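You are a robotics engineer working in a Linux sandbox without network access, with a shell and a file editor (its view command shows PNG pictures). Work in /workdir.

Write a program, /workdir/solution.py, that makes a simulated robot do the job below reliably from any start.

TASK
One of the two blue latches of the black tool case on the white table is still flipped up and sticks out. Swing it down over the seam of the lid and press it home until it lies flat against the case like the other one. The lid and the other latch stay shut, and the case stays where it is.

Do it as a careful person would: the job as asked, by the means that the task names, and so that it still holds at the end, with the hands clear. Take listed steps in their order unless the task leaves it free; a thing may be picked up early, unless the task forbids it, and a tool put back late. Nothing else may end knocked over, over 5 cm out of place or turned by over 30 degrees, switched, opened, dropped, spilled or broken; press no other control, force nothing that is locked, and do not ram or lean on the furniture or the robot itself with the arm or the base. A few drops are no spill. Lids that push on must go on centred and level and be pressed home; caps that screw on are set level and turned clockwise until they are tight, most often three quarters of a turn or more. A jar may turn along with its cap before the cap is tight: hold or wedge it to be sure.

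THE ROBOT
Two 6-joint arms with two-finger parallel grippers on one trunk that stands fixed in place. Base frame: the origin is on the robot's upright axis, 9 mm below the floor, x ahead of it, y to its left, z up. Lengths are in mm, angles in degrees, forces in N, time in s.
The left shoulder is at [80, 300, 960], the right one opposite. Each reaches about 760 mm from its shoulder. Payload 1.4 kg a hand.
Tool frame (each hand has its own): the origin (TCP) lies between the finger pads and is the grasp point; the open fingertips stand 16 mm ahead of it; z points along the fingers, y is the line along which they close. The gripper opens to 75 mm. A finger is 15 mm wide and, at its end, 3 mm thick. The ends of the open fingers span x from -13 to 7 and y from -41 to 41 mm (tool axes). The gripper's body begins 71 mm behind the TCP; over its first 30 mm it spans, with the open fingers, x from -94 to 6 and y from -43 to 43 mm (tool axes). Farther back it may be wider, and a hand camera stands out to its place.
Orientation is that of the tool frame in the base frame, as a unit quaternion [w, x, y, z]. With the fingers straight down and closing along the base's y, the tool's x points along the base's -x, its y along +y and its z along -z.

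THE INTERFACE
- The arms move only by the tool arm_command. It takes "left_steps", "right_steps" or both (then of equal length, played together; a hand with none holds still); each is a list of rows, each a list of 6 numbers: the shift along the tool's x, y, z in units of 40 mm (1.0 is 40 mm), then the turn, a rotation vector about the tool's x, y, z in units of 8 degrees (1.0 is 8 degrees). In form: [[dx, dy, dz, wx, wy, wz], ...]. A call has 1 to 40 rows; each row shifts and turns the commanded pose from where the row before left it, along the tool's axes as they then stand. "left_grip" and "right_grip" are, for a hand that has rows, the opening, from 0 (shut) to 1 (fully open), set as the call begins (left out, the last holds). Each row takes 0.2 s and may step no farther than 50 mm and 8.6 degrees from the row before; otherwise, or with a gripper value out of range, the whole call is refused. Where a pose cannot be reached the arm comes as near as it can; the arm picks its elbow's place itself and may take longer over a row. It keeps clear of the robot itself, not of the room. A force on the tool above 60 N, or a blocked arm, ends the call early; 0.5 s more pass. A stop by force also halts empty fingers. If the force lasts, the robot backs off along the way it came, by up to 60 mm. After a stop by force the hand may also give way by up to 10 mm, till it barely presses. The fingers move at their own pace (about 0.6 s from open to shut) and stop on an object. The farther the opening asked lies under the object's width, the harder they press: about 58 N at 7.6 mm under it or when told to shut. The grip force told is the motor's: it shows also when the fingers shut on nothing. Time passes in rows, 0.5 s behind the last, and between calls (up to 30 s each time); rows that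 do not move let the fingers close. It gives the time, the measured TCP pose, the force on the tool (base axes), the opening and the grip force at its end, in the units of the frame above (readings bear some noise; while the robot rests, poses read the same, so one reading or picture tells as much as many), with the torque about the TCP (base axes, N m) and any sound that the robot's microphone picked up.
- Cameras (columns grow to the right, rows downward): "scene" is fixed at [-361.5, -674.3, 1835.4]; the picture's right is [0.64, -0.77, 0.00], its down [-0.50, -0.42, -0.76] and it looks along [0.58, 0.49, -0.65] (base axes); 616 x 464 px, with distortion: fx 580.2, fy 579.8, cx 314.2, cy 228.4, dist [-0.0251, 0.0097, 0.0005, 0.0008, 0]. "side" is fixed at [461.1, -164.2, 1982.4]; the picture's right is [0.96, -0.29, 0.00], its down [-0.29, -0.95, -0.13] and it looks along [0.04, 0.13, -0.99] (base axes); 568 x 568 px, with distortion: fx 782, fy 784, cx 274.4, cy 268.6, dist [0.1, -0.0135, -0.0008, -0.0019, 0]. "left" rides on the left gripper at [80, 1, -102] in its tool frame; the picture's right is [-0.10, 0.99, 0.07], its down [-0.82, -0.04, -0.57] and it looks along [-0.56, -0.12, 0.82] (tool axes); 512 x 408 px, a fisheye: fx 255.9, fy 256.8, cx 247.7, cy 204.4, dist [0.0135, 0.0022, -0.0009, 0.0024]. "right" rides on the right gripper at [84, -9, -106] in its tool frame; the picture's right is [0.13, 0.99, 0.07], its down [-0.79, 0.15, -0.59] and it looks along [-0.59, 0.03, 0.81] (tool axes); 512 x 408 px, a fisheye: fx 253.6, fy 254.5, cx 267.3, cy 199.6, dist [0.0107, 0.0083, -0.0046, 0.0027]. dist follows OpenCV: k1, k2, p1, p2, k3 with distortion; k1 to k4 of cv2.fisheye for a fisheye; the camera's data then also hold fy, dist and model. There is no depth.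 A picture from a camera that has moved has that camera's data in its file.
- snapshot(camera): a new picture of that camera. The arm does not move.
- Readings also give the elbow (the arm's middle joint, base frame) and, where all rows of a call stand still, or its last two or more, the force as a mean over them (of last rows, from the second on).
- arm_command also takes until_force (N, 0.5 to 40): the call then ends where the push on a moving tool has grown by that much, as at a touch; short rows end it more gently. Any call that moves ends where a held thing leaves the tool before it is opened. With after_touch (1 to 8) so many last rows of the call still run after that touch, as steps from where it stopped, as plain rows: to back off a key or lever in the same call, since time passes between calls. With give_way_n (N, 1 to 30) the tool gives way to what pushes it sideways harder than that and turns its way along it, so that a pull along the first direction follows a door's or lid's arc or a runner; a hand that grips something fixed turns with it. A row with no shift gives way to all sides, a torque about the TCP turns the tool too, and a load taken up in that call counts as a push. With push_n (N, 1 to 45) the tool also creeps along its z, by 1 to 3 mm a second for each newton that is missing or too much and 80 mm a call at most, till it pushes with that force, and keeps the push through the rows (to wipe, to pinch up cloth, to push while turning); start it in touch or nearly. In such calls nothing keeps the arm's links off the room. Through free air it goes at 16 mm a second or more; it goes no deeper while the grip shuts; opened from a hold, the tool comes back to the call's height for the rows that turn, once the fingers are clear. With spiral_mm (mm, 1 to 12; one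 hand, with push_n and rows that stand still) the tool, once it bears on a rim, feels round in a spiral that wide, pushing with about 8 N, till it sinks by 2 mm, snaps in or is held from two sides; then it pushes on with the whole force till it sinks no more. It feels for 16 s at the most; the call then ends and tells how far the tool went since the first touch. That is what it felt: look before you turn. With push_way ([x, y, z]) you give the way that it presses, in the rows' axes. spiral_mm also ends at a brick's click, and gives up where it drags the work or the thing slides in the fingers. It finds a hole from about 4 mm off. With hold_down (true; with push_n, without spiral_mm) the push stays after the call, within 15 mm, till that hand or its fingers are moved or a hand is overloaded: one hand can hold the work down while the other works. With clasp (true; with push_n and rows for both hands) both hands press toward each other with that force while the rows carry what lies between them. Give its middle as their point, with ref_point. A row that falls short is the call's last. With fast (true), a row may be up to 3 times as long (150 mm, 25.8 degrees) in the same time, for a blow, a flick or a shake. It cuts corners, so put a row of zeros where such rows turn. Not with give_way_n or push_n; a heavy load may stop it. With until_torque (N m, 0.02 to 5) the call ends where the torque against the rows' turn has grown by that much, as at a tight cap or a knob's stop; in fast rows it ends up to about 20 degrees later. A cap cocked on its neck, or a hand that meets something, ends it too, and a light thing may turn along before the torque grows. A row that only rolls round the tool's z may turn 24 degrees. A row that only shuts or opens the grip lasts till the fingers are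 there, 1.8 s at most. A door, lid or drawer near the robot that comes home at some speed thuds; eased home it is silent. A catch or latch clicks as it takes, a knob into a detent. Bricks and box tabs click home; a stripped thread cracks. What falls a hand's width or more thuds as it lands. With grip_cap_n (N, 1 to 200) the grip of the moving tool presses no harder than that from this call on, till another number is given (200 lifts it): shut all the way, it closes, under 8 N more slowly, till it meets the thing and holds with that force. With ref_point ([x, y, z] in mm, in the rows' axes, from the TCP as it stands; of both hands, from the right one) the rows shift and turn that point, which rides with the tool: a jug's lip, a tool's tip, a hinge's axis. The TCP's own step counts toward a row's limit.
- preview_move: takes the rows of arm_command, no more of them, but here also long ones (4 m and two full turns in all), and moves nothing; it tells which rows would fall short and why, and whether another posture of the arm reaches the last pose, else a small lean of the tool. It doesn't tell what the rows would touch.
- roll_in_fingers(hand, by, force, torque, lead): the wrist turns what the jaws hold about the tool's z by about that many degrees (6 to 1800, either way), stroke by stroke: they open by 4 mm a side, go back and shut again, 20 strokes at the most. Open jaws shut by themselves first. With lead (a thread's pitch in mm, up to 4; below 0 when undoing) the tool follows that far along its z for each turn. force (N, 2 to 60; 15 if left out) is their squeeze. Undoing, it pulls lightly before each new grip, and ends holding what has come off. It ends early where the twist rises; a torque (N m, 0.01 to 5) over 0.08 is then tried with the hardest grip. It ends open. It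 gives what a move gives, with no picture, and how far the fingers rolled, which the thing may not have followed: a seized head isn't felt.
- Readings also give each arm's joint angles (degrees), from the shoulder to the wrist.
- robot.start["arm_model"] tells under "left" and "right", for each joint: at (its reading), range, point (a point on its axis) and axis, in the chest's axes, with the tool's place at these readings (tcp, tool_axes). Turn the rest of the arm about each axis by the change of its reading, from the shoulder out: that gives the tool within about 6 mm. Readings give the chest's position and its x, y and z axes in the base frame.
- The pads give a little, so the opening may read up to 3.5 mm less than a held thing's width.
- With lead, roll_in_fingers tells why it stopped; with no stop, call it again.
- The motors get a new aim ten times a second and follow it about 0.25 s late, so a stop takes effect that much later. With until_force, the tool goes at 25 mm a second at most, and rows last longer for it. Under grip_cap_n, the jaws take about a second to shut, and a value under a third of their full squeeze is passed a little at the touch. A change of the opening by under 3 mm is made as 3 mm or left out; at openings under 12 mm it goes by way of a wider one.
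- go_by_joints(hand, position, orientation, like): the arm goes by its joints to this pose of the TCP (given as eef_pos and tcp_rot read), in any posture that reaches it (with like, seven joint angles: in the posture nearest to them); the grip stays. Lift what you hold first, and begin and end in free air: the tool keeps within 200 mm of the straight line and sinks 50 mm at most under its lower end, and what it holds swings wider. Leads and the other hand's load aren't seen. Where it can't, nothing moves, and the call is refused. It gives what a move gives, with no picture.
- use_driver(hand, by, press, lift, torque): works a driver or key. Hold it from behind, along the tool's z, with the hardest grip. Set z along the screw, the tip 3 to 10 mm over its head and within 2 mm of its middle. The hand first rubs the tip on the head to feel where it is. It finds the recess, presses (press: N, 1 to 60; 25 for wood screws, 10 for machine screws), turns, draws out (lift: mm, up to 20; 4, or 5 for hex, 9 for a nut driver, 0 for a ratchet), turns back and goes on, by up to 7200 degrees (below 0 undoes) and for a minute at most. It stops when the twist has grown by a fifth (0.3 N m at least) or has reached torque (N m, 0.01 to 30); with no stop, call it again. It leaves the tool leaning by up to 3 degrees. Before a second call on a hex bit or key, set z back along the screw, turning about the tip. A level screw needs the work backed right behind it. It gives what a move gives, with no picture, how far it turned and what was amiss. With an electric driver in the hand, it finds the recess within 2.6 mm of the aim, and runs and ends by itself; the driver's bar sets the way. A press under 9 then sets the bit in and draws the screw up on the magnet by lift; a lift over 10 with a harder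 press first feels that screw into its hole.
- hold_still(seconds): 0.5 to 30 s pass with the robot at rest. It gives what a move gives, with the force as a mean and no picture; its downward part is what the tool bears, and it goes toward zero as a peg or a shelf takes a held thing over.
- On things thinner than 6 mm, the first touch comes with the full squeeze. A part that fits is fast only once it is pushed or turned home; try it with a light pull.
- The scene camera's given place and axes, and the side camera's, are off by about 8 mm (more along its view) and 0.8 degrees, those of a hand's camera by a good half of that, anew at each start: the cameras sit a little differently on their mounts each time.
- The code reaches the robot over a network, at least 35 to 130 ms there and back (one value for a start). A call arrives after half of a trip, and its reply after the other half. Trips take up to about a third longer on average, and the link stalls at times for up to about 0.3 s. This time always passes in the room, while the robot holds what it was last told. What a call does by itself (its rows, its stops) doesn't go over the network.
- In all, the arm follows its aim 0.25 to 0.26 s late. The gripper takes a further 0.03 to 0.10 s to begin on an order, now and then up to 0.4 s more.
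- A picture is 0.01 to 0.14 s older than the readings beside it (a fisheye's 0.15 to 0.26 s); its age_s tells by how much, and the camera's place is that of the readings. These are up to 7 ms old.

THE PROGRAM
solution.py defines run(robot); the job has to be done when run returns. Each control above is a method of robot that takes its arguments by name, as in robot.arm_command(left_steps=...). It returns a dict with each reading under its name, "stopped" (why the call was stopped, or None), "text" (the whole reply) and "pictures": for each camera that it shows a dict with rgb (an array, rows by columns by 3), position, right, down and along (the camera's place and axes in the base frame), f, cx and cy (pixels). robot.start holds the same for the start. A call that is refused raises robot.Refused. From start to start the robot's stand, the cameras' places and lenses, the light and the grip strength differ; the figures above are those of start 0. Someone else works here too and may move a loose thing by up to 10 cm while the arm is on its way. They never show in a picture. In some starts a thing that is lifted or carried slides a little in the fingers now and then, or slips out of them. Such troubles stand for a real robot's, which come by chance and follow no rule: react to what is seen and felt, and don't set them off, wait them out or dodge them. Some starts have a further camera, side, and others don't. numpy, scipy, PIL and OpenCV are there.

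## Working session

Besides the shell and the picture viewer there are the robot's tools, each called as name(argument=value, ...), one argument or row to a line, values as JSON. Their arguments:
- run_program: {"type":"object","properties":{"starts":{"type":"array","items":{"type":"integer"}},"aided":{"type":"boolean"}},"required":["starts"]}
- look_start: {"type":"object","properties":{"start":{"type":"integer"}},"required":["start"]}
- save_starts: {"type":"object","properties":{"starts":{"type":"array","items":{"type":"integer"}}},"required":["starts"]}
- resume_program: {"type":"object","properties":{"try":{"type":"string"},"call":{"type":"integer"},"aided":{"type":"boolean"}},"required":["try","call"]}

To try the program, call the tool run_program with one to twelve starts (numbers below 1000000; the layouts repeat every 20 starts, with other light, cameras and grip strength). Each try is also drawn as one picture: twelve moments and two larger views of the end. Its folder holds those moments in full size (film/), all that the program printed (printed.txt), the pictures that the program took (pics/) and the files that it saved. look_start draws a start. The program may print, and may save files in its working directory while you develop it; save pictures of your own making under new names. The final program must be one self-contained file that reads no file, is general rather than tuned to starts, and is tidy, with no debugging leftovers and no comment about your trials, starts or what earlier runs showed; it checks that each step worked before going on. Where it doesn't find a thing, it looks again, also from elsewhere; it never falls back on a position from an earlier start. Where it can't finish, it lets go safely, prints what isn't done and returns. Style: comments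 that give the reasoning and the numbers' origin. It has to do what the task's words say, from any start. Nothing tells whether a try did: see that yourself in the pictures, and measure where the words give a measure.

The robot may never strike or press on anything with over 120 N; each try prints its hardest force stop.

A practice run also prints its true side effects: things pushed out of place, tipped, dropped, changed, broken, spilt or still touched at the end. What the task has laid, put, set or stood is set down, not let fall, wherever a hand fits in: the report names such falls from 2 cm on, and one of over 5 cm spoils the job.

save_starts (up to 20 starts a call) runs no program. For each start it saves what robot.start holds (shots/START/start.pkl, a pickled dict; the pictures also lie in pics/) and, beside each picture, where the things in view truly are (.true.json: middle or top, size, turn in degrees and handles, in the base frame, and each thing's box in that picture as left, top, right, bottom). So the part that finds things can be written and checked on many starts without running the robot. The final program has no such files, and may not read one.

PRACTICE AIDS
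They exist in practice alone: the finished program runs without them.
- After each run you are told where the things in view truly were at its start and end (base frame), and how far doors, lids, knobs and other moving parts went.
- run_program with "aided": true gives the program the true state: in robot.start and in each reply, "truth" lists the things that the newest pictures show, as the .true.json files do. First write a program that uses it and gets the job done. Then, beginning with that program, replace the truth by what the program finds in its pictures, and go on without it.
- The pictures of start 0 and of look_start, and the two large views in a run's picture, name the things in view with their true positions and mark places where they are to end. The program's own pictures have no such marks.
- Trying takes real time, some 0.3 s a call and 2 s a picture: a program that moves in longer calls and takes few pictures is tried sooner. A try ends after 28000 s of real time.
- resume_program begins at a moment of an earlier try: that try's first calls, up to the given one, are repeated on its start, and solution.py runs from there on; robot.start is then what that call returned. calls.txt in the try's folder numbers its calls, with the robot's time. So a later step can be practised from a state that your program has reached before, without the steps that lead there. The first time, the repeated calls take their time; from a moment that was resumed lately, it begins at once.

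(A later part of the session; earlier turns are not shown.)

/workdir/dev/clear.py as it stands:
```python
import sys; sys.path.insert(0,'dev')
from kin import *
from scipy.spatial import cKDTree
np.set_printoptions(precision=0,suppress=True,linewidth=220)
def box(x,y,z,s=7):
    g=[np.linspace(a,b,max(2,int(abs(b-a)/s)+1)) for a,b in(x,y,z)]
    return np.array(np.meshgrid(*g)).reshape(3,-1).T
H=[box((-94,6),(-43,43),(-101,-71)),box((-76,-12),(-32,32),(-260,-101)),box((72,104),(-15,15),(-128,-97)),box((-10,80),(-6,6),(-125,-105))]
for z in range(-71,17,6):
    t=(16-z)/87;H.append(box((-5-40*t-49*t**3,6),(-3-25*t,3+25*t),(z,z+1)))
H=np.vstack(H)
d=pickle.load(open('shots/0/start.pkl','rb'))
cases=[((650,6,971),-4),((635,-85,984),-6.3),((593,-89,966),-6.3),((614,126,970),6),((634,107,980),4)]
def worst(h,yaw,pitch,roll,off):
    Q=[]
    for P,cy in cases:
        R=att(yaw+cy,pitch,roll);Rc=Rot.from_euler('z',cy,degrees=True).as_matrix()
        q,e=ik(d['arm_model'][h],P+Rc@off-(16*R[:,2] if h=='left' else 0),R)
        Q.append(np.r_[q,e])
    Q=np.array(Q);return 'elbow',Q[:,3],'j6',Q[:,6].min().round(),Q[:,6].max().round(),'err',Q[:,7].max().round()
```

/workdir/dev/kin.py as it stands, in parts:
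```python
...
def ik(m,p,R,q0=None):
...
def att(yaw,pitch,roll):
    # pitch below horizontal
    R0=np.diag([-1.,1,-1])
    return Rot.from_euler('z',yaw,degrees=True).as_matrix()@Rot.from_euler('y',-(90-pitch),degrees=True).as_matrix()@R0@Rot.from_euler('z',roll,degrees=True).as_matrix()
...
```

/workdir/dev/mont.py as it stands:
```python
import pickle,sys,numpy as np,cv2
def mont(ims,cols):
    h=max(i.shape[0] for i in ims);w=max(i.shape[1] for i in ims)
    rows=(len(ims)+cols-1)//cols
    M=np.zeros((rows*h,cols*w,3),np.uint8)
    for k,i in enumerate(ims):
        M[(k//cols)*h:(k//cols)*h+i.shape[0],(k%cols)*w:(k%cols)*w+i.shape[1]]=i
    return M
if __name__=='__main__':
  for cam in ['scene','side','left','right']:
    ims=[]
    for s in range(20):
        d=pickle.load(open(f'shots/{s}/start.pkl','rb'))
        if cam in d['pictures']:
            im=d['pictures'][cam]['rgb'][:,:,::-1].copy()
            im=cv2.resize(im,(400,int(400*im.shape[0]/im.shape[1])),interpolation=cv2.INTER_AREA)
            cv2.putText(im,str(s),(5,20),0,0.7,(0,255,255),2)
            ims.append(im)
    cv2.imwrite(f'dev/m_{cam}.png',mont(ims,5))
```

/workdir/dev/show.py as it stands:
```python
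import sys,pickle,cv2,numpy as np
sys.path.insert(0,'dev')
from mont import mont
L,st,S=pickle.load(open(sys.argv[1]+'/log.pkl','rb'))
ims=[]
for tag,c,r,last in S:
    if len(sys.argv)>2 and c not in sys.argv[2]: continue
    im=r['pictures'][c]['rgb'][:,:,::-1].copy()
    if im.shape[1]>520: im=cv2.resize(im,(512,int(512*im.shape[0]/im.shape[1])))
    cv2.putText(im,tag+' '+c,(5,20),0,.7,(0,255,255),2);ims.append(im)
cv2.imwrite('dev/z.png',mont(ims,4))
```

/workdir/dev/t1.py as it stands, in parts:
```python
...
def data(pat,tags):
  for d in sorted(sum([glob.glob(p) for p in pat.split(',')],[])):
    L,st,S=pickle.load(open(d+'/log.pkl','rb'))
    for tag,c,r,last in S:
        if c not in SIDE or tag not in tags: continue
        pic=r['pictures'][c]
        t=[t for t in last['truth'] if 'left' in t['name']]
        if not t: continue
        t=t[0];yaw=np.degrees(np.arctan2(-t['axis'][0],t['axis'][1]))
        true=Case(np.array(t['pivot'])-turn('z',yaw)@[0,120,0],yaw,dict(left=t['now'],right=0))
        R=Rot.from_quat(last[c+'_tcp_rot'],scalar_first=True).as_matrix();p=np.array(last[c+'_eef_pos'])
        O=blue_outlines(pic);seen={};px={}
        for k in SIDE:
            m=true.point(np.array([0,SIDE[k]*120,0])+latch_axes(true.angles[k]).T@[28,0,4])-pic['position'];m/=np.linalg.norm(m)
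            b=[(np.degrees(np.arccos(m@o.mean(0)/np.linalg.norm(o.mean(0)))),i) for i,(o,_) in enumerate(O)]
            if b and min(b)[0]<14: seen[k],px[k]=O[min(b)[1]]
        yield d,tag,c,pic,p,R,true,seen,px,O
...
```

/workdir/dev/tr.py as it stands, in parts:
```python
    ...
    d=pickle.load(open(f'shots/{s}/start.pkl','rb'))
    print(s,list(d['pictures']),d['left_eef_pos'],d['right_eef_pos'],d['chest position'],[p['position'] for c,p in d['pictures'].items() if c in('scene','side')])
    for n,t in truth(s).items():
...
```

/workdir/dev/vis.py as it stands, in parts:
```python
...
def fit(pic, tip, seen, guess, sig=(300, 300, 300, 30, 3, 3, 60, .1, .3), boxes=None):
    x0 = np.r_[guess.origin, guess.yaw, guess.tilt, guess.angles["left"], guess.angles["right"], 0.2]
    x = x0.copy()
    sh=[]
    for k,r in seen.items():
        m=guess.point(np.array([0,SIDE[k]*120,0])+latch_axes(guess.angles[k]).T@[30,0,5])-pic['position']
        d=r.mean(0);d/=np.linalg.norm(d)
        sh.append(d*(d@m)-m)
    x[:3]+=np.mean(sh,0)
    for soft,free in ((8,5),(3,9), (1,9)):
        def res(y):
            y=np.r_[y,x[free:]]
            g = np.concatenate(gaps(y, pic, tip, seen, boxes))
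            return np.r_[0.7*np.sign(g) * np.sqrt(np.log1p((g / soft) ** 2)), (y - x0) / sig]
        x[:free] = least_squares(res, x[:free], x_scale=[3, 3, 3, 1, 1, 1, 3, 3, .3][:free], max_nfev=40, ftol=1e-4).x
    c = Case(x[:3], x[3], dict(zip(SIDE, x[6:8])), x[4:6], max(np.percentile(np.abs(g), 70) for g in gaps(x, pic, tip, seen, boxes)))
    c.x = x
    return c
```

```bash
cd /workdir; sed -i 's/^LATCH_BOXES = .*/LATCH_BOXES = np.array([[[-1, -24, 0], [48.5, 24, 5]], [[45, -24, 0], [48.5, 24, 13.5]]])/; s/guess.angles\["right"\], 0.2\]/guess.angles["right"], -0.5]/' dev/vis.py; python dev/t1.py 'runs/011*,runs/010*' far,mid,away,over,down,near | cut -c1-140; python - <<'EOF'
import sys; sys.path.insert(0,'dev')
from kin import *
np.set_printoptions(precision=0,suppress=True,linewidth=200)
print({str(pickle.load(open(f'shots/{s}/start.pkl','rb'))['chest axes']) for s in range(60)})
m=pickle.load(open('shots/0/start.pkl','rb'))['arm_model']['left']
for x,y,z,yaw,p in [(450,150,1110,-10,40),(430,330,1130,0,35),(380,150,1160,-25,40),(420,150,1110,-10,40),(420,380,1110,15,40)]:
    print(ik(m,np.array([x,y,z]),att(yaw,p,0)))
EOF
python dev/show.py runs/011_start9 left,right
```

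```text
010_start0 far left 4 ['left', 'right'] [ 5.9  0.2 -7.9] yaw 0.6 tilt [ 0.5 -1.6] ang [80.2  0. ] 80.0 sw -0.59 mis 0.37 t 0.03
010_start0 far right 3 ['left', 'right'] [ -4.8  -9.5 -23.4] yaw -0.7 tilt [-1.4  3.1] ang [85.2 -0. ] 80.0 sw -0.43 mis 1.04 t 0.05
010_start0 mid left 4 ['left', 'right'] [ 5.5 -0.8 -5.1] yaw 0.9 tilt [ 0.5 -2.1] ang [79.9  0. ] 80.0 sw -0.62 mis 0.35 t 0.03
010_start0 mid right 2 ['left', 'right'] [ 7.6 -6.9 -5.7] yaw -0.7 tilt [-2.1 -2.6] ang [79.7  0. ] 80.0 sw -0.79 mis 0.38 t 0.03
010_start0 near right 2 ['left', 'right'] [ 6.2 -7.3 -9.6] yaw -0.5 tilt [-2.1 -1.7] ang [80.9  0. ] 80.0 sw -0.50 mis 4.77 t 0.03
010_start0 over left 3 ['left'] [ 3.  -2.  -7.1] yaw 0.5 tilt [ 0.6 -0.1] ang [82.1  0. ] 80.0 sw -0.52 mis 0.33 t 0.02
010_start0 down left 3 ['left'] [ 8.3 -0.9 -3.4] yaw 0.6 tilt [ 0.5 -0.1] ang [24.7  0. ] 21.5 sw -0.56 mis 12.04 t 0.02
010_start0 down right 1 ['left'] [-1.  -8.  -6.3] yaw -3.5 tilt [-0.4  0.1] ang [22.5 -0. ] 21.5 sw -0.53 mis 11.54 t 0.02
010_start0 away left 4 ['left', 'right'] [ 6.   2.8 -5.6] yaw 1.3 tilt [ 0.2 -1.9] ang [-0.2  0. ] -0.0 sw -0.56 mis 0.36 t 0.02
010_start0 away right 2 ['left', 'right'] [  8.  -10.3  -8.8] yaw -0.6 tilt [-2.1 -3.2] ang [-1.4  0. ] -0.0 sw -0.74 mis 0.36 t 0.03
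010_start12 far left 3 ['left', 'right'] [20.4  3.2 18.3] yaw 3.3 tilt [3.5 0.3] ang [78.5 -0. ] 80.0 sw -0.45 mis 0.35 t 0.02
010_start12 far right 2 ['left', 'right'] [-8.2  9.9 19.2] yaw 1.5 tilt [2.  3.1] ang [78.8 -0. ] 80.0 sw -0.29 mis 0.37 t 0.03
010_start12 mid left 3 ['left', 'right'] [16.9 -2.4 23. ] yaw 3.5 tilt [ 2.4 -1.7] ang [76.9  0. ] 80.0 sw -0.49 mis 2.16 t 0.04
010_start12 mid right 2 ['left', 'right'] [-10.5   7.1  21.6] yaw 2.4 tilt [1.7 1. ] ang [77.1 -0. ] 80.0 sw -0.24 mis 2.11 t 0.07
010_start12 near right 2 ['left', 'right'] [-9.6  6.8 19.6] yaw 0.7 tilt [2.3 0.6] ang [75. -0.] 80.0 sw -0.41 mis 2.65 t 0.04
010_start12 over left 3 ['left'] [11.8 -6.  18.6] yaw 3.4 tilt [ 3.8 -0.1] ang [78.6 -0. ] 80.0 sw -0.52 mis 0.35 t 0.02
010_start12 down left 2 ['left'] [10.8 -5.4 18. ] yaw 3.7 tilt [ 4.2 -0.1] ang [1. 0.] 4.6 sw -0.54 mis 7.70 t 0.02
010_start12 down right 1 ['left'] [-17.2   7.1  18.7] yaw 0.3 tilt [ 1.7 -0.1] ang [-0.9  0. ] 4.6 sw -0.48 mis 0.35 t 0.03
010_start12 away left 3 ['left', 'right'] [18.4  6.6 19.9] yaw 4.6 tilt [3.  0.4] ang [-1.2 -0. ] -0.0 sw -0.42 mis 0.43 t 0.04
010_start12 away right 2 ['left', 'right'] [-10.8   8.5  24.2] yaw 3.7 tilt [1.3 1.6] ang [-8.1 -0. ] -0.0 sw -0.38 mis 1.44 t 0.03
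010_start13 far left 2 ['left'] [-1.4 -2.2  0.3] yaw -0.5 tilt [-0.  0.] ang [79.  0.] 80.0 sw -0.53 mis 0.34 t 0.01
010_start13 far right 2 ['left', 'right'] [ 4.7  1.8 -8. ] yaw 1.5 tilt [ 1.1 -1.7] ang [79.9  0. ] 80.0 sw -0.56 mis 0.38 t 0.02
010_start13 mid left 3 ['left', 'right'] [-4.8 -0.2  0.7] yaw -0.4 tilt [0.4 0.4] ang [79.9 -0. ] 80.0 sw -0.61 mis 0.34 t 0.02
010_start13 mid right 2 ['left', 'right'] [ 4.9 -1.2 -5.2] yaw 2.1 tilt [ 0.8 -2.3] ang [80.2  0. ] 80.0 sw -0.66 mis 0.39 t 0.03
010_start13 near right 2 ['left', 'right'] [ 5.4 -2.2 -7.5] yaw 1.8 tilt [ 0.9 -0.4] ang [81.7  0. ] 80.0 sw -0.44 mis 4.46 t 0.03
010_start13 over left 2 ['left'] [-4.5  0.7  1.7] yaw -0.4 tilt [ 0.3 -0. ] ang [79.2  0. ] 80.0 sw -0.45 mis 0.30 t 0.01
010_start13 down left 2 ['left'] [-8.   3.6  2.1] yaw -1.5 tilt [ 0.3 -0. ] ang [4.6 0. ] 5.0 sw -0.55 mis 15.66 t 0.02
010_start13 down right 1 ['left'] [-51.4   7.    0.4] yaw -29.6 tilt [ 4.7 -2.8] ang [6.6 0. ] 5.0 sw -0.46 mis 5.39 t 0.03
010_start13 away left 2 ['left'] [-5.1  3.3  2.4] yaw 0.3 tilt [ 0.3 -0. ] ang [-1.5  0. ] -0.0 sw -0.52 mis 0.32 t 0.01
010_start13 away right 2 ['left', 'right'] [ 4.6  2.2 -5.2] yaw 1.7 tilt [ 1.1 -2.6] ang [-2.2  0. ] -0.0 sw -0.60 mis 0.33 t 0.02
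010_start2 far left 3 ['left', 'right'] [-5.3 -2.8 21.7] yaw 0.4 tilt [-0.6  2.5] ang [77.8 -0. ] 80.0 sw -0.50 mis 0.31 t 0.02
010_start2 far right 2 ['left', 'right'] [-1.5 10.   4. ] yaw 1.2 tilt [ 1.1 -0.7] ang [79.  0.] 80.0 sw -0.71 mis 0.39 t 0.02
010_start2 mid left 3 ['left', 'right'] [-8.1 -3.4 18.6] yaw 0.6 tilt [0.1 4. ] ang [79.2 -0. ] 80.0 sw -0.44 mis 0.45 t 0.03
010_start2 mid right 2 ['left', 'right'] [-2.3  7.3  2.4] yaw 0.9 tilt [0.9 0.2] ang [79.5 -0. ] 80.0 sw -0.51 mis 0.49 t 0.03
010_start2 near right 2 ['left', 'right'] [-2.1  6.8  1.9] yaw 1.2 tilt [0.9 1.3] ang [80.9 -0. ] 80.0 sw -0.41 mis 5.99 t 0.03
010_start2 over left 2 ['left'] [-7.8 -5.6 21.8] yaw 0.0 tilt [0.1 0. ] ang [75.5 -0. ] 80.0 sw -0.53 mis 0.33 t 0.02
010_start2 down left 2 ['left'] [-41.6  -0.2  18.2] yaw -14.6 tilt [ 1.  -0.2] ang [6.9 0. ] 4.6 sw -0.51 mis 8.71 t 0.03
010_start2 down right 1 ['left'] [-50.1  11.6   8.9] yaw -23.3 tilt [ 3.4 -1.3] ang [5.4 0. ] 4.6 sw -0.46 mis 1.52 t 0.03
010_start2 away left 3 ['left', 'right'] [-6.9 -2.4 26.2] yaw 1.4 tilt [-1.2  2.4] ang [-3.2 -0. ] -0.0 sw -0.54 mis 0.35 t 0.03
010_start2 away right 2 ['left', 'right'] [-3.9  9.9  4.3] yaw 0.0 tilt [ 1.3 -0.6] ang [1. 0.] -0.0 sw -0.63 mis 0.40 t 0.02
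010_start3 far left 3 ['left', 'right'] [  6.6 -11.   24.8] yaw -0.4 tilt [-0.9  3. ] ang [76.9 -0. ] 80.0 sw -0.46 mis 0.37 t 0.03
010_start3 far right 3 ['left', 'right'] [10.5 -0.5 17.6] yaw -0.9 tilt [-0.7  1.3] ang [77.8 -0. ] 80.0 sw -0.55 mis 0.37 t 0.03
010_start3 mid left 3 ['left', 'right'] [  2.7 -12.1  21.7] yaw -0.5 tilt [-0.4  4.5] ang [78.3 -0. ] 80.0 sw -0.45 mis 0.52 t 0.03
010_start3 mid right 2 ['left', 'right'] [ 7.4  2.2 15.4] yaw 0.0 tilt [-1.   1.6] ang [78. -0.] 80.0 sw -0.24 mis 5.83 t 0.07
010_start3 near right 1 ['left'] [ 5.3  3.8 16.3] yaw -0.8 tilt [-1.   0.1] ang [76.7  0. ] 80.0 sw -0.56 mis 0.34 t 0.02
010_start3 over left 2 ['left'] [  3.3 -12.3  23. ] yaw -0.5 tilt [-0.7  0.1] ang [74.4  0. ] 80.0 sw -0.57 mis 0.31 t 0.02
010_start3 down left 2 ['left'] [-6.  -8.9 21. ] yaw -1.0 tilt [-0.5  0.1] ang [-3.5  0. ] 4.6 sw -0.48 mis 7.08 t 0.03
010_start3 down right 1 ['left'] [-13.    3.9  16.5] yaw -7.1 tilt [-0.6  0.2] ang [-0.4  0. ] 4.6 sw -0.49 mis 0.69 t 0.03
010_start3 away left 3 ['left', 'right'] [ 5.1 -7.7 27.2] yaw 1.0 tilt [-1.2  3.6] ang [-3. -0.] -0.0 sw -0.46 mis 0.36 t 0.03
010_start3 away right 3 ['left', 'right'] [ 9.5 -0.3 15.2] yaw -0.6 tilt [-0.1  2.3] ang [ 0.2 -0. ] -0.0 sw -0.57 mis 0.37 t 0.03
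011_start1 far left 3 ['left', 'right'] [15.7  3.  13.2] yaw 3.4 tilt [0.8 0.8] ang [78.7 -0. ] 80.0 sw -0.50 mis 0.31 t 0.02
011_start1 far right 3 ['left', 'right'] [ 5.  -4.8  3.5] yaw 0.3 tilt [-3.5 -0.5] ang [79.9  0. ] 80.0 sw -0.47 mis 0.34 t 0.03
011_start1 mid left 3 ['left', 'right'] [11.8 -4.1 12.2] yaw 2.9 tilt [0.4 1.4] ang [79.2 -0. ] 80.0 sw -0.43 mis 0.33 t 0.03
011_start1 mid right 3 ['left', 'right'] [ 5.7 -6.2  2.6] yaw 0.0 tilt [-3.2 -0.3] ang [80.1  0. ] 80.0 sw -0.57 mis 0.40 t 0.02
011_start1 over left 2 ['left'] [ 9.9 -7.6 13.9] yaw 2.7 tilt [0.8 0.1] ang [78.1  0. ] 80.0 sw -0.52 mis 0.36 t 0.01
011_start1 down left 3 ['left'] [38.  89.6 15.4] yaw 77.3 tilt [-1.  -6.2] ang [1.6 0. ] 4.9 sw -0.40 mis 1.66 t 0.05
011_start1 away left 3 ['left', 'right'] [10.7  2.4 16.8] yaw 3.0 tilt [0.1 0.7] ang [ 0.6 -0. ] -0.0 sw -0.53 mis 0.36 t 0.02
011_start1 away right 3 ['left', 'right'] [ 3.6 -2.3  4. ] yaw -0.7 tilt [-2.9 -0.9] ang [-0.5  0. ] -0.0 sw -0.39 mis 0.35 t 0.03
011_start13 far left 3 ['left', 'right'] [-2.1  2.2 -0.3] yaw -0.3 tilt [0.4 0.4] ang [79.7 -0. ] 80.0 sw -0.52 mis 0.36 t 0.02
011_start13 far right 2 ['left', 'right'] [  1.8   2.  -11.8] yaw 1.5 tilt [ 1.3 -0.2] ang [80.9  0. ] 80.0 sw -0.48 mis 0.41 t 0.02
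011_start13 mid left 2 ['left'] [-5.4 -0.2  2. ] yaw -0.5 tilt [ 0. -0.] ang [79.5  0. ] 80.0 sw -0.51 mis 0.30 t 0.01
011_start13 mid right 2 ['left', 'right'] [ 6.6 -0.9 -5.5] yaw 1.6 tilt [ 1. -2.] ang [79.7  0. ] 80.0 sw -0.58 mis 0.37 t 0.02
011_start13 over left 2 ['left'] [-5.4 -0.4  1.5] yaw -0.7 tilt [ 0.2 -0. ] ang [79.2  0. ] 80.0 sw -0.46 mis 0.32 t 0.01
011_start13 down left 3 ['left'] [ 57.9  16.8 -27.2] yaw 14.5 tilt [-3.3 -0.9] ang [65.8  0. ] 5.1 sw -0.39 mis 2.54 t 0.04
011_start13 away left 2 ['left'] [-5.3  2.2  3.8] yaw -0.7 tilt [-0.1  0. ] ang [0.9 0. ] -0.0 sw -0.52 mis 0.33 t 0.01
011_start13 away right 2 ['left', 'right'] [ 5.4  3.2 -5.3] yaw 1.9 tilt [ 1.1 -2.4] ang [-2.  0.] -0.0 sw -0.54 mis 0.37 t 0.03
011_start2 far left 3 ['left', 'right'] [-2.2 -0.3 25.1] yaw 0.8 tilt [-0.1  1.9] ang [76.9 -0. ] 80.0 sw -0.50 mis 0.36 t 0.03
011_start2 far right 2 ['left', 'right'] [-0.2  9.4  6.7] yaw 1.4 tilt [ 1.  -1.7] ang [78.1  0. ] 80.0 sw -0.69 mis 0.39 t 0.03
011_start2 mid left 3 ['left', 'right'] [-8.9 -4.3 18.3] yaw 0.6 tilt [0.  4.6] ang [79.7 -0. ] 80.0 sw -0.32 mis 0.60 t 0.03
011_start2 mid right 2 ['left', 'right'] [-1.7  7.   4.3] yaw 1.1 tilt [ 1.1 -0.6] ang [79.3  0. ] 80.0 sw -0.74 mis 0.37 t 0.03
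011_start2 over left 2 ['left'] [-7.7 -5.  21.7] yaw 0.0 tilt [0.2 0. ] ang [75.5  0. ] 80.0 sw -0.54 mis 0.32 t 0.01
011_start2 down left 2 ['left'] [-12.1  -2.9  19.6] yaw 0.0 tilt [-0.  0.] ang [-3.1  0. ] 4.5 sw -0.49 mis 10.02 t 0.03
011_start2 away left 3 ['left', 'right'] [-6.  -2.1 27.1] yaw 1.5 tilt [-0.7  2.3] ang [ 2. -0.] -0.0 sw -0.55 mis 0.31 t 0.02
011_start2 away right 2 ['left', 'right'] [-1.3  8.8  5.9] yaw 1.0 tilt [ 1.  -1.1] ang [-1.6  0. ] -0.0 sw -0.62 mis 0.38 t 0.02
011_start22 far left 3 ['left', 'right'] [ 7.7 -2.3 23. ] yaw 0.3 tilt [-0.1  2.1] ang [76.9 -0. ] 80.0 sw -0.38 mis 0.29 t 0.03
011_start22 far right 3 ['left', 'right'] [14.2  0.  -4.2] yaw 1.3 tilt [ 0.2 -1.7] ang [78.6  0. ] 80.0 sw -0.59 mis 0.33 t 0.03
011_start22 mid left 3 ['left', 'right'] [ 1.1 -4.6 16.7] yaw 0.3 tilt [0.2 4.2] ang [79. -0.] 80.0 sw -0.23 mis 0.66 t 0.04
011_start22 mid right 3 ['left', 'right'] [11.1 -2.7 -9.9] yaw 1.0 tilt [-0.2  0.7] ang [80.2 -0. ] 80.0 sw -0.41 mis 0.69 t 0.03
011_start22 over left 2 ['left'] [ 1.7 -5.9 19.8] yaw -0.7 tilt [0.6 0. ] ang [75.2  0. ] 80.0 sw -0.47 mis 0.31 t 0.02
011_start22 down left 3 ['left'] [-151.    -8.6   26.3] yaw 3.3 tilt [ 0. -0.] ang [6.9 0. ] 1.7 sw -0.50 mis 0.00 t 0.07
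011_start22 away left 3 ['left', 'right'] [ 3.9 -2.7 25.3] yaw 1.0 tilt [-0.4  2.3] ang [-3.1 -0. ] -0.0 sw -0.44 mis 0.31 t 0.03
011_start22 away right 3 ['left', 'right'] [12.8  1.6 -5.7] yaw 1.1 tilt [ 0.5 -1.4] ang [-1.8  0. ] -0.0 sw -0.51 mis 0.38 t 0.03
011_start8 far left 3 ['left', 'right'] [-4.8 -6.6 17. ] yaw 0.2 tilt [-1.3  2. ] ang [77.5 -0. ] 80.0 sw -0.47 mis 0.33 t 0.03
011_start8 far right 3 ['left', 'right'] [15.2 -9.6 -2.8] yaw -1.1 tilt [ 0.1 -1.1] ang [78.5  0. ] 80.0 sw -0.48 mis 0.33 t 0.02
011_start8 mid left 3 ['left', 'right'] [-8.2 -9.8 13.1] yaw -0.2 tilt [-1.   3.2] ang [79.2 -0. ] 80.0 sw -0.52 mis 0.34 t 0.03
011_start8 mid right 3 ['left', 'right'] [13.5 -9.  -4.6] yaw -0.9 tilt [ 0.5 -0.7] ang [79.4  0. ] 80.0 sw -0.56 mis 0.41 t 0.03
011_start8 over left 2 ['left'] [ -6.4 -10.5  14.2] yaw -0.8 tilt [-0.3 -0. ] ang [75.8  0. ] 80.0 sw -0.51 mis 0.37 t 0.02
011_start8 down left 2 ['left'] [-12.4  -8.1  12.1] yaw -0.5 tilt [-0.6 -0. ] ang [-4.1  0. ] 3.4 sw -0.50 mis 8.17 t 0.03
011_start8 away left 3 ['left', 'right'] [-6.4 -7.5 16.9] yaw 0.2 tilt [-1.4  2. ] ang [-3.1 -0. ] -0.0 sw -0.61 mis 0.33 t 0.03
011_start8 away right 3 ['left', 'right'] [12.3 -7.9 -5.9] yaw -0.7 tilt [ 0.6 -0.3] ang [-2.  0.] -0.0 sw -0.56 mis 0.33 t 0.02
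011_start9 far left 3 ['left', 'right'] [-5.8 -8.4  4.9] yaw -2.7 tilt [-3.2  1.4] ang [78.2 -0. ] 80.0 sw -0.33 mis 0.31 t 0.03
011_start9 far right 3 ['left', 'right'] [-5.2  5.5 21.3] yaw 1.0 tilt [-3.3  2.5] ang [79.3 -0. ] 80.0 sw -0.50 mis 0.34 t 0.03
011_start9 mid left 3 ['left', 'right'] [-7.6 -8.6  3.2] yaw -3.0 tilt [-3.5  1.7] ang [78.5 -0. ] 80.0 sw -0.39 mis 0.86 t 0.03
011_start9 mid right 2 ['left', 'right'] [-5.8  1.3 18.5] yaw 0.9 tilt [-3.4  4.2] ang [81. -0.] 80.0 sw -0.41 mis 0.62 t 0.03
011_start9 over left 2 ['left'] [ 87.7  10.7 -10. ] yaw 5.8 tilt [-5.3  0.1] ang [57.1  0. ] 80.0 sw -0.55 mis 0.73 t 0.05
011_start9 down left 3 ['left'] [ 56.6   9.7 -26.9] yaw 12.5 tilt [-6.8 -1. ] ang [67.4  0. ] 14.4 sw -0.42 mis 1.70 t 0.03
011_start9 away left 3 ['left', 'right'] [ -8.5 -10.3   5.6] yaw -3.0 tilt [-3.7  1.6] ang [-3.6 -0. ] -0.0 sw -0.59 mis 0.30 t 0.03
011_start9 away right 2 ['left', 'right'] [-5.4  5.5 22.1] yaw 0.5 tilt [-3.2  2. ] ang [-1.1 -0. ] -0.0 sw -0.53 mis 0.34 t 0.02
{'[[1.0, 0.0, 0.0], [0.0, 1.0, 0.0], [0.0, 0.0, 1.0]]'}
(array([ 24.,   1.,   0.,  85.,  44., 101.,   9.]), np.float64(2.510471391290203e-12))
(array([ -7., -12.,   0.,  96.,  41.,  85.,  -4.]), np.float64(9.012318225554798e-14))
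(array([25., -9.,  0., 82., 57., 90.,  0.]), np.float64(2.5478025490108183e-13))
(array([ 27.,  -5.,   0.,  91.,  45., 103.,  11.]), np.float64(2.2365468408011352e-12))
(array([-12., -10.,   0.,  96.,  44.,  93.,   2.]), np.float64(2.885101095578218e-13))
```

View /workdir/dev/z.png

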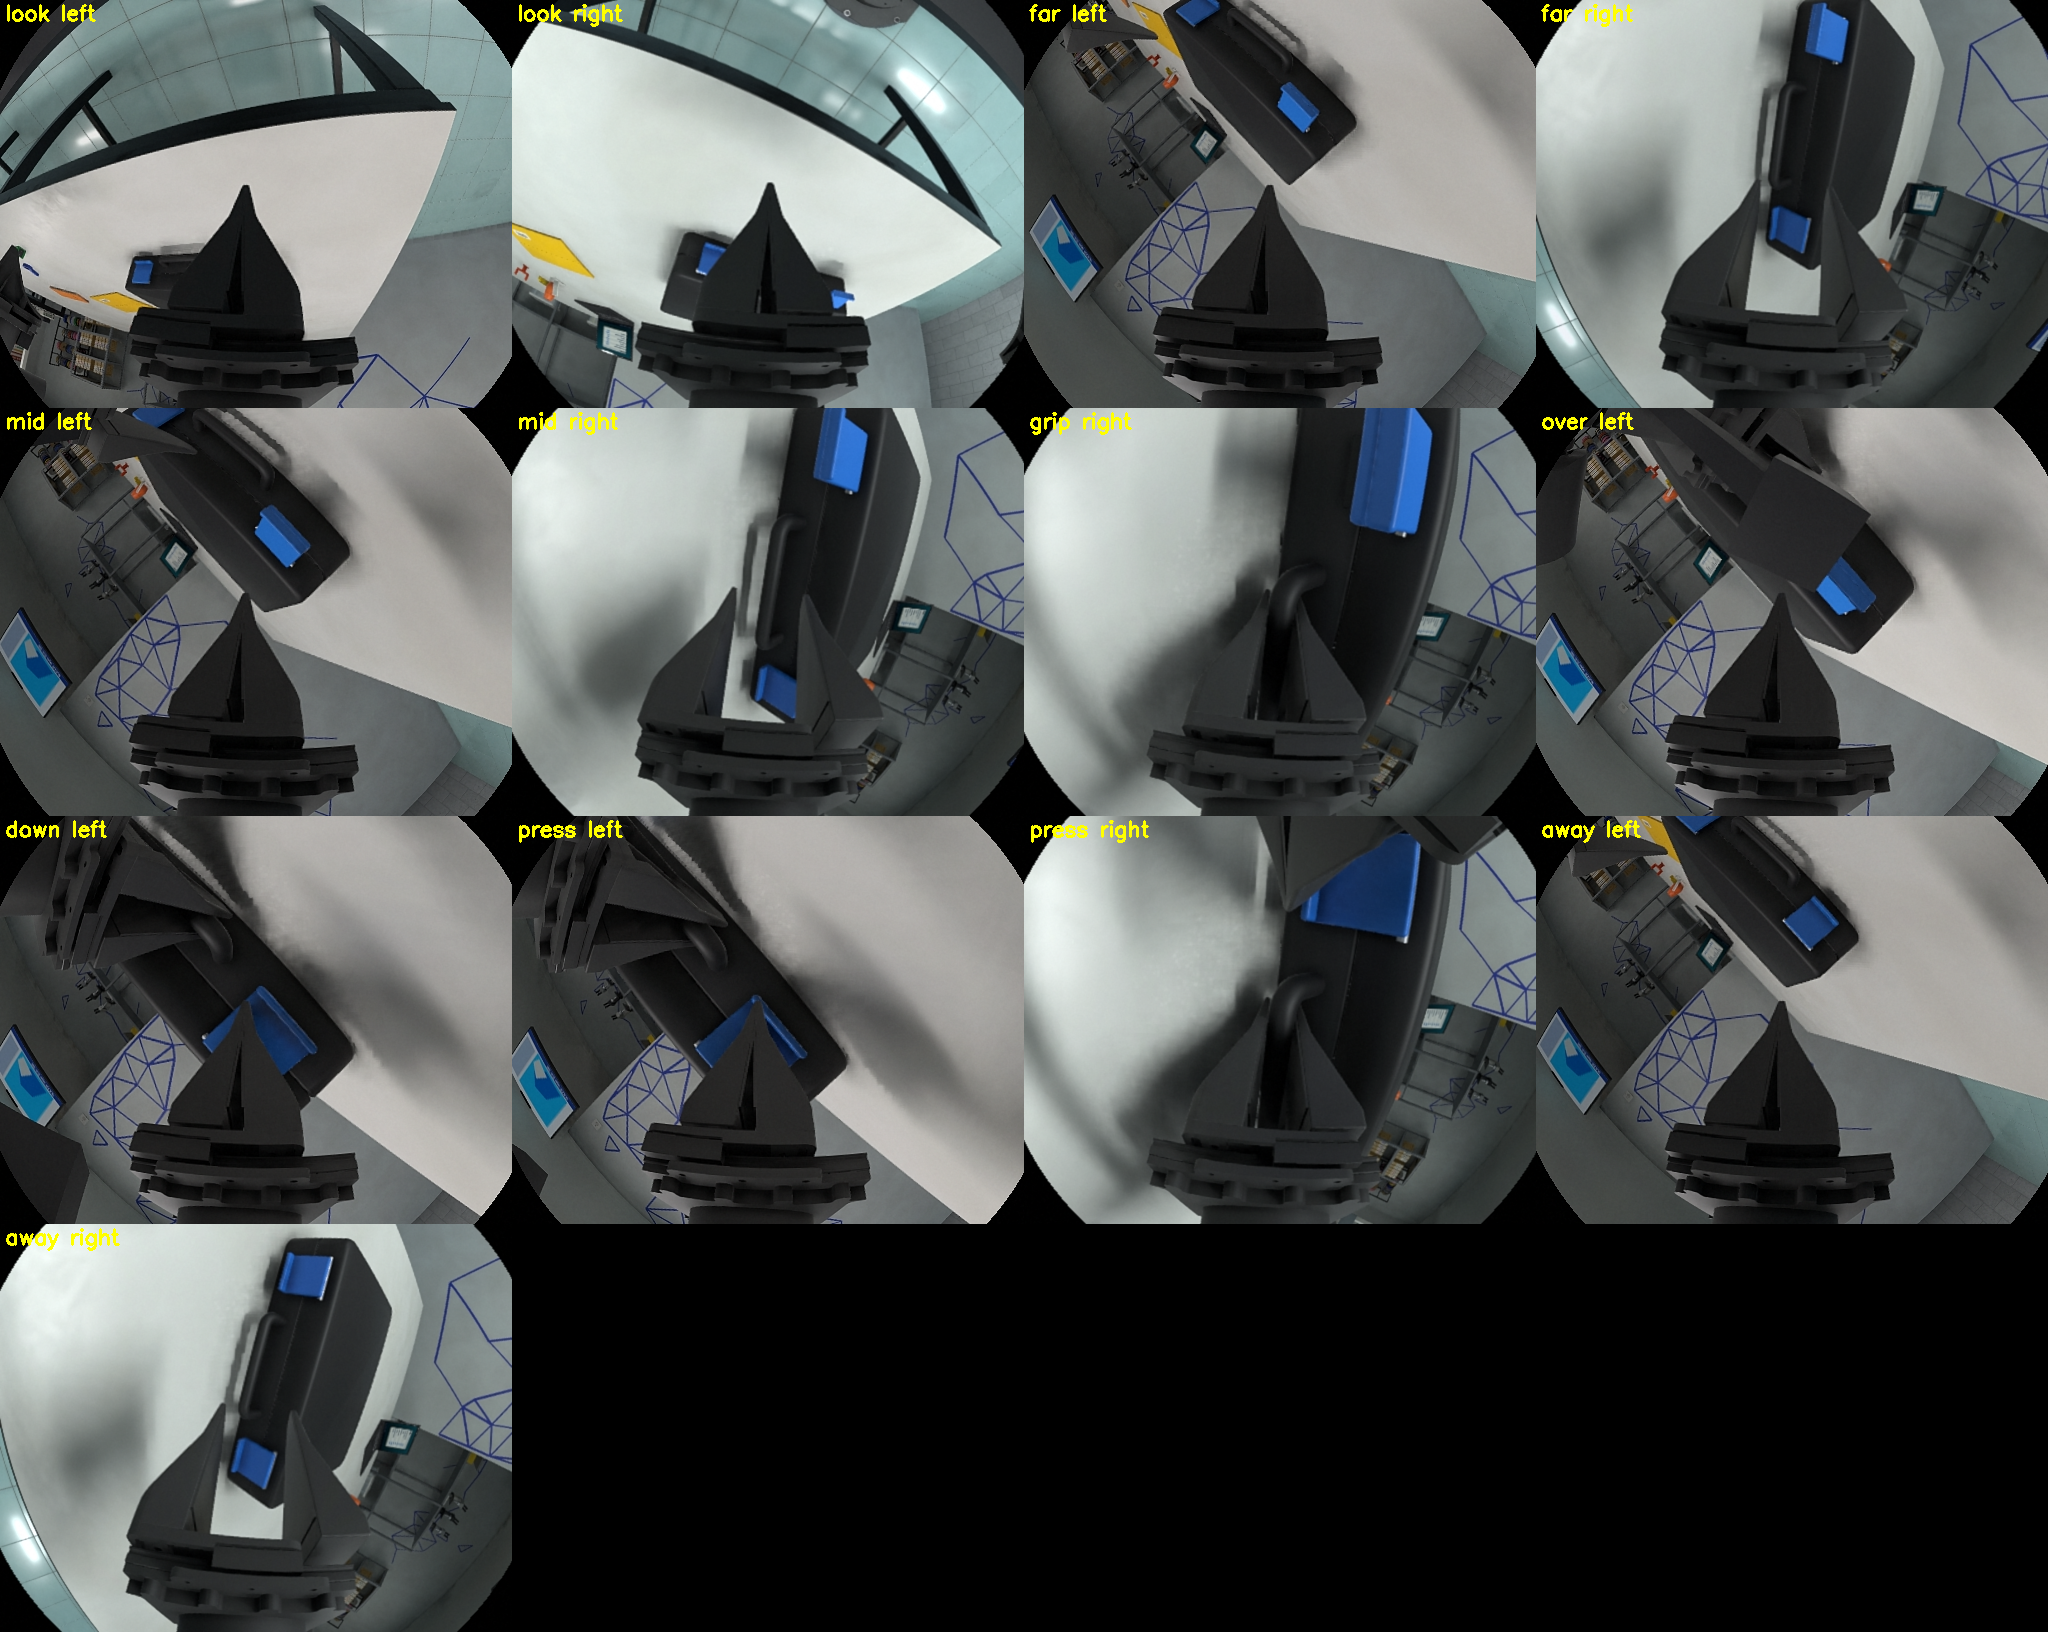

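```bash
cd /workdir; cat > dev/clear4.py <<'EOF'
import sys; sys.path.insert(0,'dev')
from clear import *
M=[]
for s in range(60):
    dd=pickle.load(open(f'shots/{s}/start.pkl','rb'))
    for h in('left','right'):
        R=Rot.from_quat(dd[h+'_tcp_rot'],scalar_first=True).as_matrix();c=dd['pictures'][h]
        a=R.T@c['along'];M.append(np.r_[R.T@(c['position']-dd[h+'_eef_pos']),np.degrees(np.arctan2(-a[0],a[2])),np.degrees(np.arcsin(a[1])),c['f'],c['cy'],np.degrees(np.arctan2(-a[0],a[2])-c['cy']/c['f'])])
M=np.array(M);print(M.min(0),M.mean(0),M.max(0))
def ratt(yaw,pitch,sg):
    z=att(yaw,pitch,0)[:,2];y=np.cross(z,[0,sg,0]);y/=np.linalg.norm(y);return np.c_[np.cross(y,z),y,z]
def dbox(A,lo,hi): return np.linalg.norm(np.maximum(0,np.maximum(np.array(lo)-A,A-np.array(hi))),axis=1).min()
far=H[:,2]<-40
path=[(-110,30,70),(-85,15,58),(-60,0,47),(-36,-14,35),(-36,-14,15),(-33,-14,-2),(-29,-14,-18),(-18,-14,-32),(-7,-14,-42)]
rights=[(ry,rp,sg,-80) for sg in(1,-1) for ry in (18,24,30) for rp in(28,34)]
RR=[]
for ry,rp,sg,ug in rights:
    B=(H@ratt(ry,rp,sg).T+[-25,ug,-45])[far]
    RR.append((cKDTree(B),B[:,2].min()+75,min(dbox(B,(-33,-186,-51),(3,-140,-39)),dbox(B,(-16,-265,-53),(3,-215,2)),dbox(B,(3,-305,-75),(300,65,14)))))
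    print(ry,rp,sg,np.round(RR[-1][1:]))
out=[]
for ly in(-22,-28,-34,-40):
  for lp in(30,34,38):
    for lr in(-52,-45,-38,-30,30,38,45,52,60):
        R=att(ly,lp,lr);A0=((H-[0,0,16])@R.T)[far];A=A0+path[-1]
        low=A[:,2].min()+75;cs=dbox(A,(3,-305,-75),(300,65,14))
        if min(low,cs)<15: continue
        w=worst('left',ly,lp,lr,[-7,-14,-42]);w2=worst('left',ly,lp,lr,path[3])
        for r,(t,l2,c2) in zip(rights,RR):
            g=[t.query(A0+p,distance_upper_bound=99)[0].min() for p in path]
            out.append((min(min(g)*.7,low,cs),r,(ly,lp,lr),np.array(g),np.array([low,cs,l2,c2,w[1].min(),w2[1].min()])))
print([o for o in out if o[1]==(18,34,1,-80) and o[2]==(-28,30,-52)])
out.sort(key=lambda o:-o[0])
for o in [o for o in out if o[4][4:].min()>40 and o[4][3]>8][:30]: print(round(o[0]),*o[1:])
EOF
python dev/clear4.py
```

```text
[  75.  -14. -107.   33.   -8.  224.  192.  -20.] [  82.    0. -105.   37.    0.  248.  203.  -10.] [  89.   14. -101.   43.    7.  270.  216.   -2.]
18 28 1 [13. 18.]
18 34 1 [21. 19.]
24 28 1 [ 9. 13.]
24 34 1 [16. 14.]
30 28 1 [5. 8.]
30 34 1 [12. 10.]
18 28 -1 [25. 51.]
18 34 -1 [34. 48.]
24 28 -1 [25. 48.]
24 34 -1 [34. 46.]
30 28 -1 [25. 36.]
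30 34 -1 [34. 35.]
[(np.float64(7.275723921318563), (18, 34, 1, -80), (-28, 30, -52), array([75., 54., 43., 23., 14., 10., 15., 13., 18.]), array([24., 23., 21., 19., 55., 53.]))]
16 (30, 34, 1, -80) (-34, 30, -52) [91. 70. 54. 34. 32. 32. 30. 35. 42.] [24. 16. 12. 10. 51. 50.]
15 (24, 34, 1, -80) (-34, 30, -52) [83. 64. 51. 30. 22. 22. 24. 26. 32.] [24. 16. 16. 14. 51. 50.]
14 (30, 34, 1, -80) (-28, 30, -52) [87. 66. 51. 25. 20. 22. 24. 27. 33.] [24. 23. 12. 10. 55. 53.]
14 (30, 34, 1, -80) (-28, 30, -45) [86. 65. 49. 27. 27. 25. 19. 23. 30.] [17. 22. 12. 10. 53. 51.]
13 (30, 28, -1, -80) (-34, 30, -52) [inf 76. 54. 37. 27. 27. 22. 24. 19.] [24. 16. 25. 36. 51. 50.]
12 (30, 34, -1, -80) (-34, 30, -52) [inf 73. 49. 29. 20. 22. 22. 18. 19.] [24. 16. 34. 35. 51. 50.]
12 (30, 34, 1, -80) (-28, 34, -52) [87. 67. 53. 28. 19. 18. 20. 23. 26.] [33. 20. 12. 10. 44. 40.]
12 (24, 28, 1, -80) (-34, 30, -52) [93. 76. 61. 31. 23. 18. 19. 18. 23.] [24. 16.  9. 13. 51. 50.]
10 (24, 34, 1, -80) (-28, 30, -45) [78. 58. 46. 24. 16. 20. 15. 15. 20.] [17. 22. 16. 14. 53. 51.]
10 (24, 28, 1, -80) (-28, 30, -45) [88. 71. 54. 24. 15. 14. 16. 19. 24.] [17. 22.  9. 13. 53. 51.]
9 (30, 34, 1, -80) (-22, 30, -45) [82. 61. 46. 18. 15. 21. 14. 14. 23.] [17. 29. 12. 10. 55. 52.]
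9 (30, 28, -1, -80) (-28, 30, -45) [98. 71. 49. 32. 21. 21. 14. 15. 13.] [17. 22. 25. 36. 53. 51.]
9 (24, 34, 1, -80) (-28, 30, -52) [80. 60. 47. 24. 14. 12. 20. 19. 24.] [24. 23. 16. 14. 55. 53.]
8 (18, 34, 1, -80) (-34, 30, -52) [78. 57. 47. 28. 19. 12. 19. 20. 23.] [24. 16. 21. 19. 51. 50.]
8 (24, 28, -1, -80) (-34, 30, -52) [96. 69. 49. 34. 20. 17. 15. 13. 11.] [24. 16. 25. 48. 51. 50.]
7 (18, 34, 1, -80) (-28, 30, -52) [75. 54. 43. 23. 14. 10. 15. 13. 18.] [24. 23. 21. 19. 55. 53.]
7 (18, 34, 1, -80) (-28, 30, -45) [73. 52. 43. 23. 14. 14. 11. 10. 14.] [17. 22. 21. 19. 53. 51.]
7 (24, 34, -1, -80) (-34, 30, -52) [96. 67. 42. 26. 13. 13. 15.  9. 13.] [24. 16. 34. 46. 51. 50.]
6 (24, 34, 1, -80) (-22, 30, -52) [76. 56. 43. 18.  9. 10. 14. 13. 18.] [24. 28. 16. 14. 57. 55.]
6 (30, 34, 1, -80) (-22, 30, -52) [83. 63. 47. 19.  9. 14. 19. 19. 26.] [24. 28. 12. 10. 57. 55.]
6 (30, 34, -1, -80) (-28, 30, -45) [98. 69. 44. 24. 15. 16. 13.  9. 14.] [17. 22. 34. 35. 53. 51.]
6 (24, 34, 1, -80) (-22, 30, -45) [75. 54. 43. 18. 10. 17. 11.  9. 16.] [17. 29. 16. 14. 55. 52.]
6 (18, 28, 1, -80) (-34, 30, -52) [87. 70. 57. 28. 19. 10.  8. 10. 13.] [24. 16. 13. 18. 51. 50.]
5 (30, 34, -1, -80) (-28, 30, -52) [98. 70. 45. 25. 16. 17. 15. 11.  8.] [24. 23. 34. 35. 55. 53.]
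5 (30, 34, 1, -80) (-22, 34, -52) [84. 64. 49. 22. 11.  8. 17. 18. 23.] [33. 25. 12. 10. 47. 43.]
5 (18, 34, 1, -80) (-28, 34, -52) [75. 56. 45. 27. 16.  7. 10.  9. 11.] [33. 20. 21. 19. 44. 40.]
5 (24, 34, 1, -80) (-28, 34, -52) [80. 61. 49. 27. 16.  7. 14. 17. 20.] [33. 20. 16. 14. 44. 40.]
5 (30, 28, -1, -80) (-28, 30, -52) [99. 73. 51. 34. 22. 21. 15. 11.  7.] [24. 23. 25. 36. 55. 53.]
4 (24, 28, 1, -80) (-28, 30, -52) [89. 72. 54. 24. 15.  6.  8. 12. 15.] [24. 23.  9. 13. 55. 53.]
4 (24, 28, -1, -80) (-28, 30, -45) [92. 65. 44. 29. 14. 11.  7.  5.  7.] [17. 22. 25. 48. 53. 51.]
```

```bash
cd /workdir; cat > dev/ov.py <<'EOF'
import sys,pickle,glob,cv2;sys.path.insert(0,'dev')
from clear import *
from mont import mont
def project(c,X):
    Y=(np.array(X,float)-c['position'])@np.array([c['right'],c['down'],c['along']]).T
    Km=np.array([[c['f'],0,c['cx']],[0,c['fy'],c['cy']],[0,0,1]])
    if c['model']=='fisheye':
        return cv2.fisheye.projectPoints(Y[None],np.zeros(3),np.zeros(3),Km,np.array(c['dist']))[0][0]
    return cv2.projectPoints(Y,np.zeros(3),np.zeros(3),Km,np.array(c['dist']))[0][:,0]
if __name__=='__main__':
  ims=[]
  for d in sorted(glob.glob(sys.argv[1])):
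    L,st,S=pickle.load(open(d+'/log.pkl','rb'))
    for tag,c,r,last in S:
        if c not in('side','scene') or tag!=sys.argv[2]: continue
        pic=r['pictures'][c]
        m=np.array(last['left_eef_pos'])+[-70,-30,40];q=project(pic,[m])[0];k=660/(420*pic['f']/np.linalg.norm(m-pic['position']))
        im=cv2.warpAffine(pic['rgb'][:,:,::-1].copy(),np.array([[k,0,330-k*q[0]],[0,k,330-k*q[1]]]),(660,660),flags=cv2.INTER_CUBIC)
        im=(255*(im/255)**.6).astype(np.uint8)
        cv2.putText(im,d[5:],(3,14),0,.5,(0,0,255));ims.append(im)
  cv2.imwrite('dev/z.png',mont(ims[:9],3))
EOF
python dev/ov.py 'runs/011*' down
```

```text
(no output)
```

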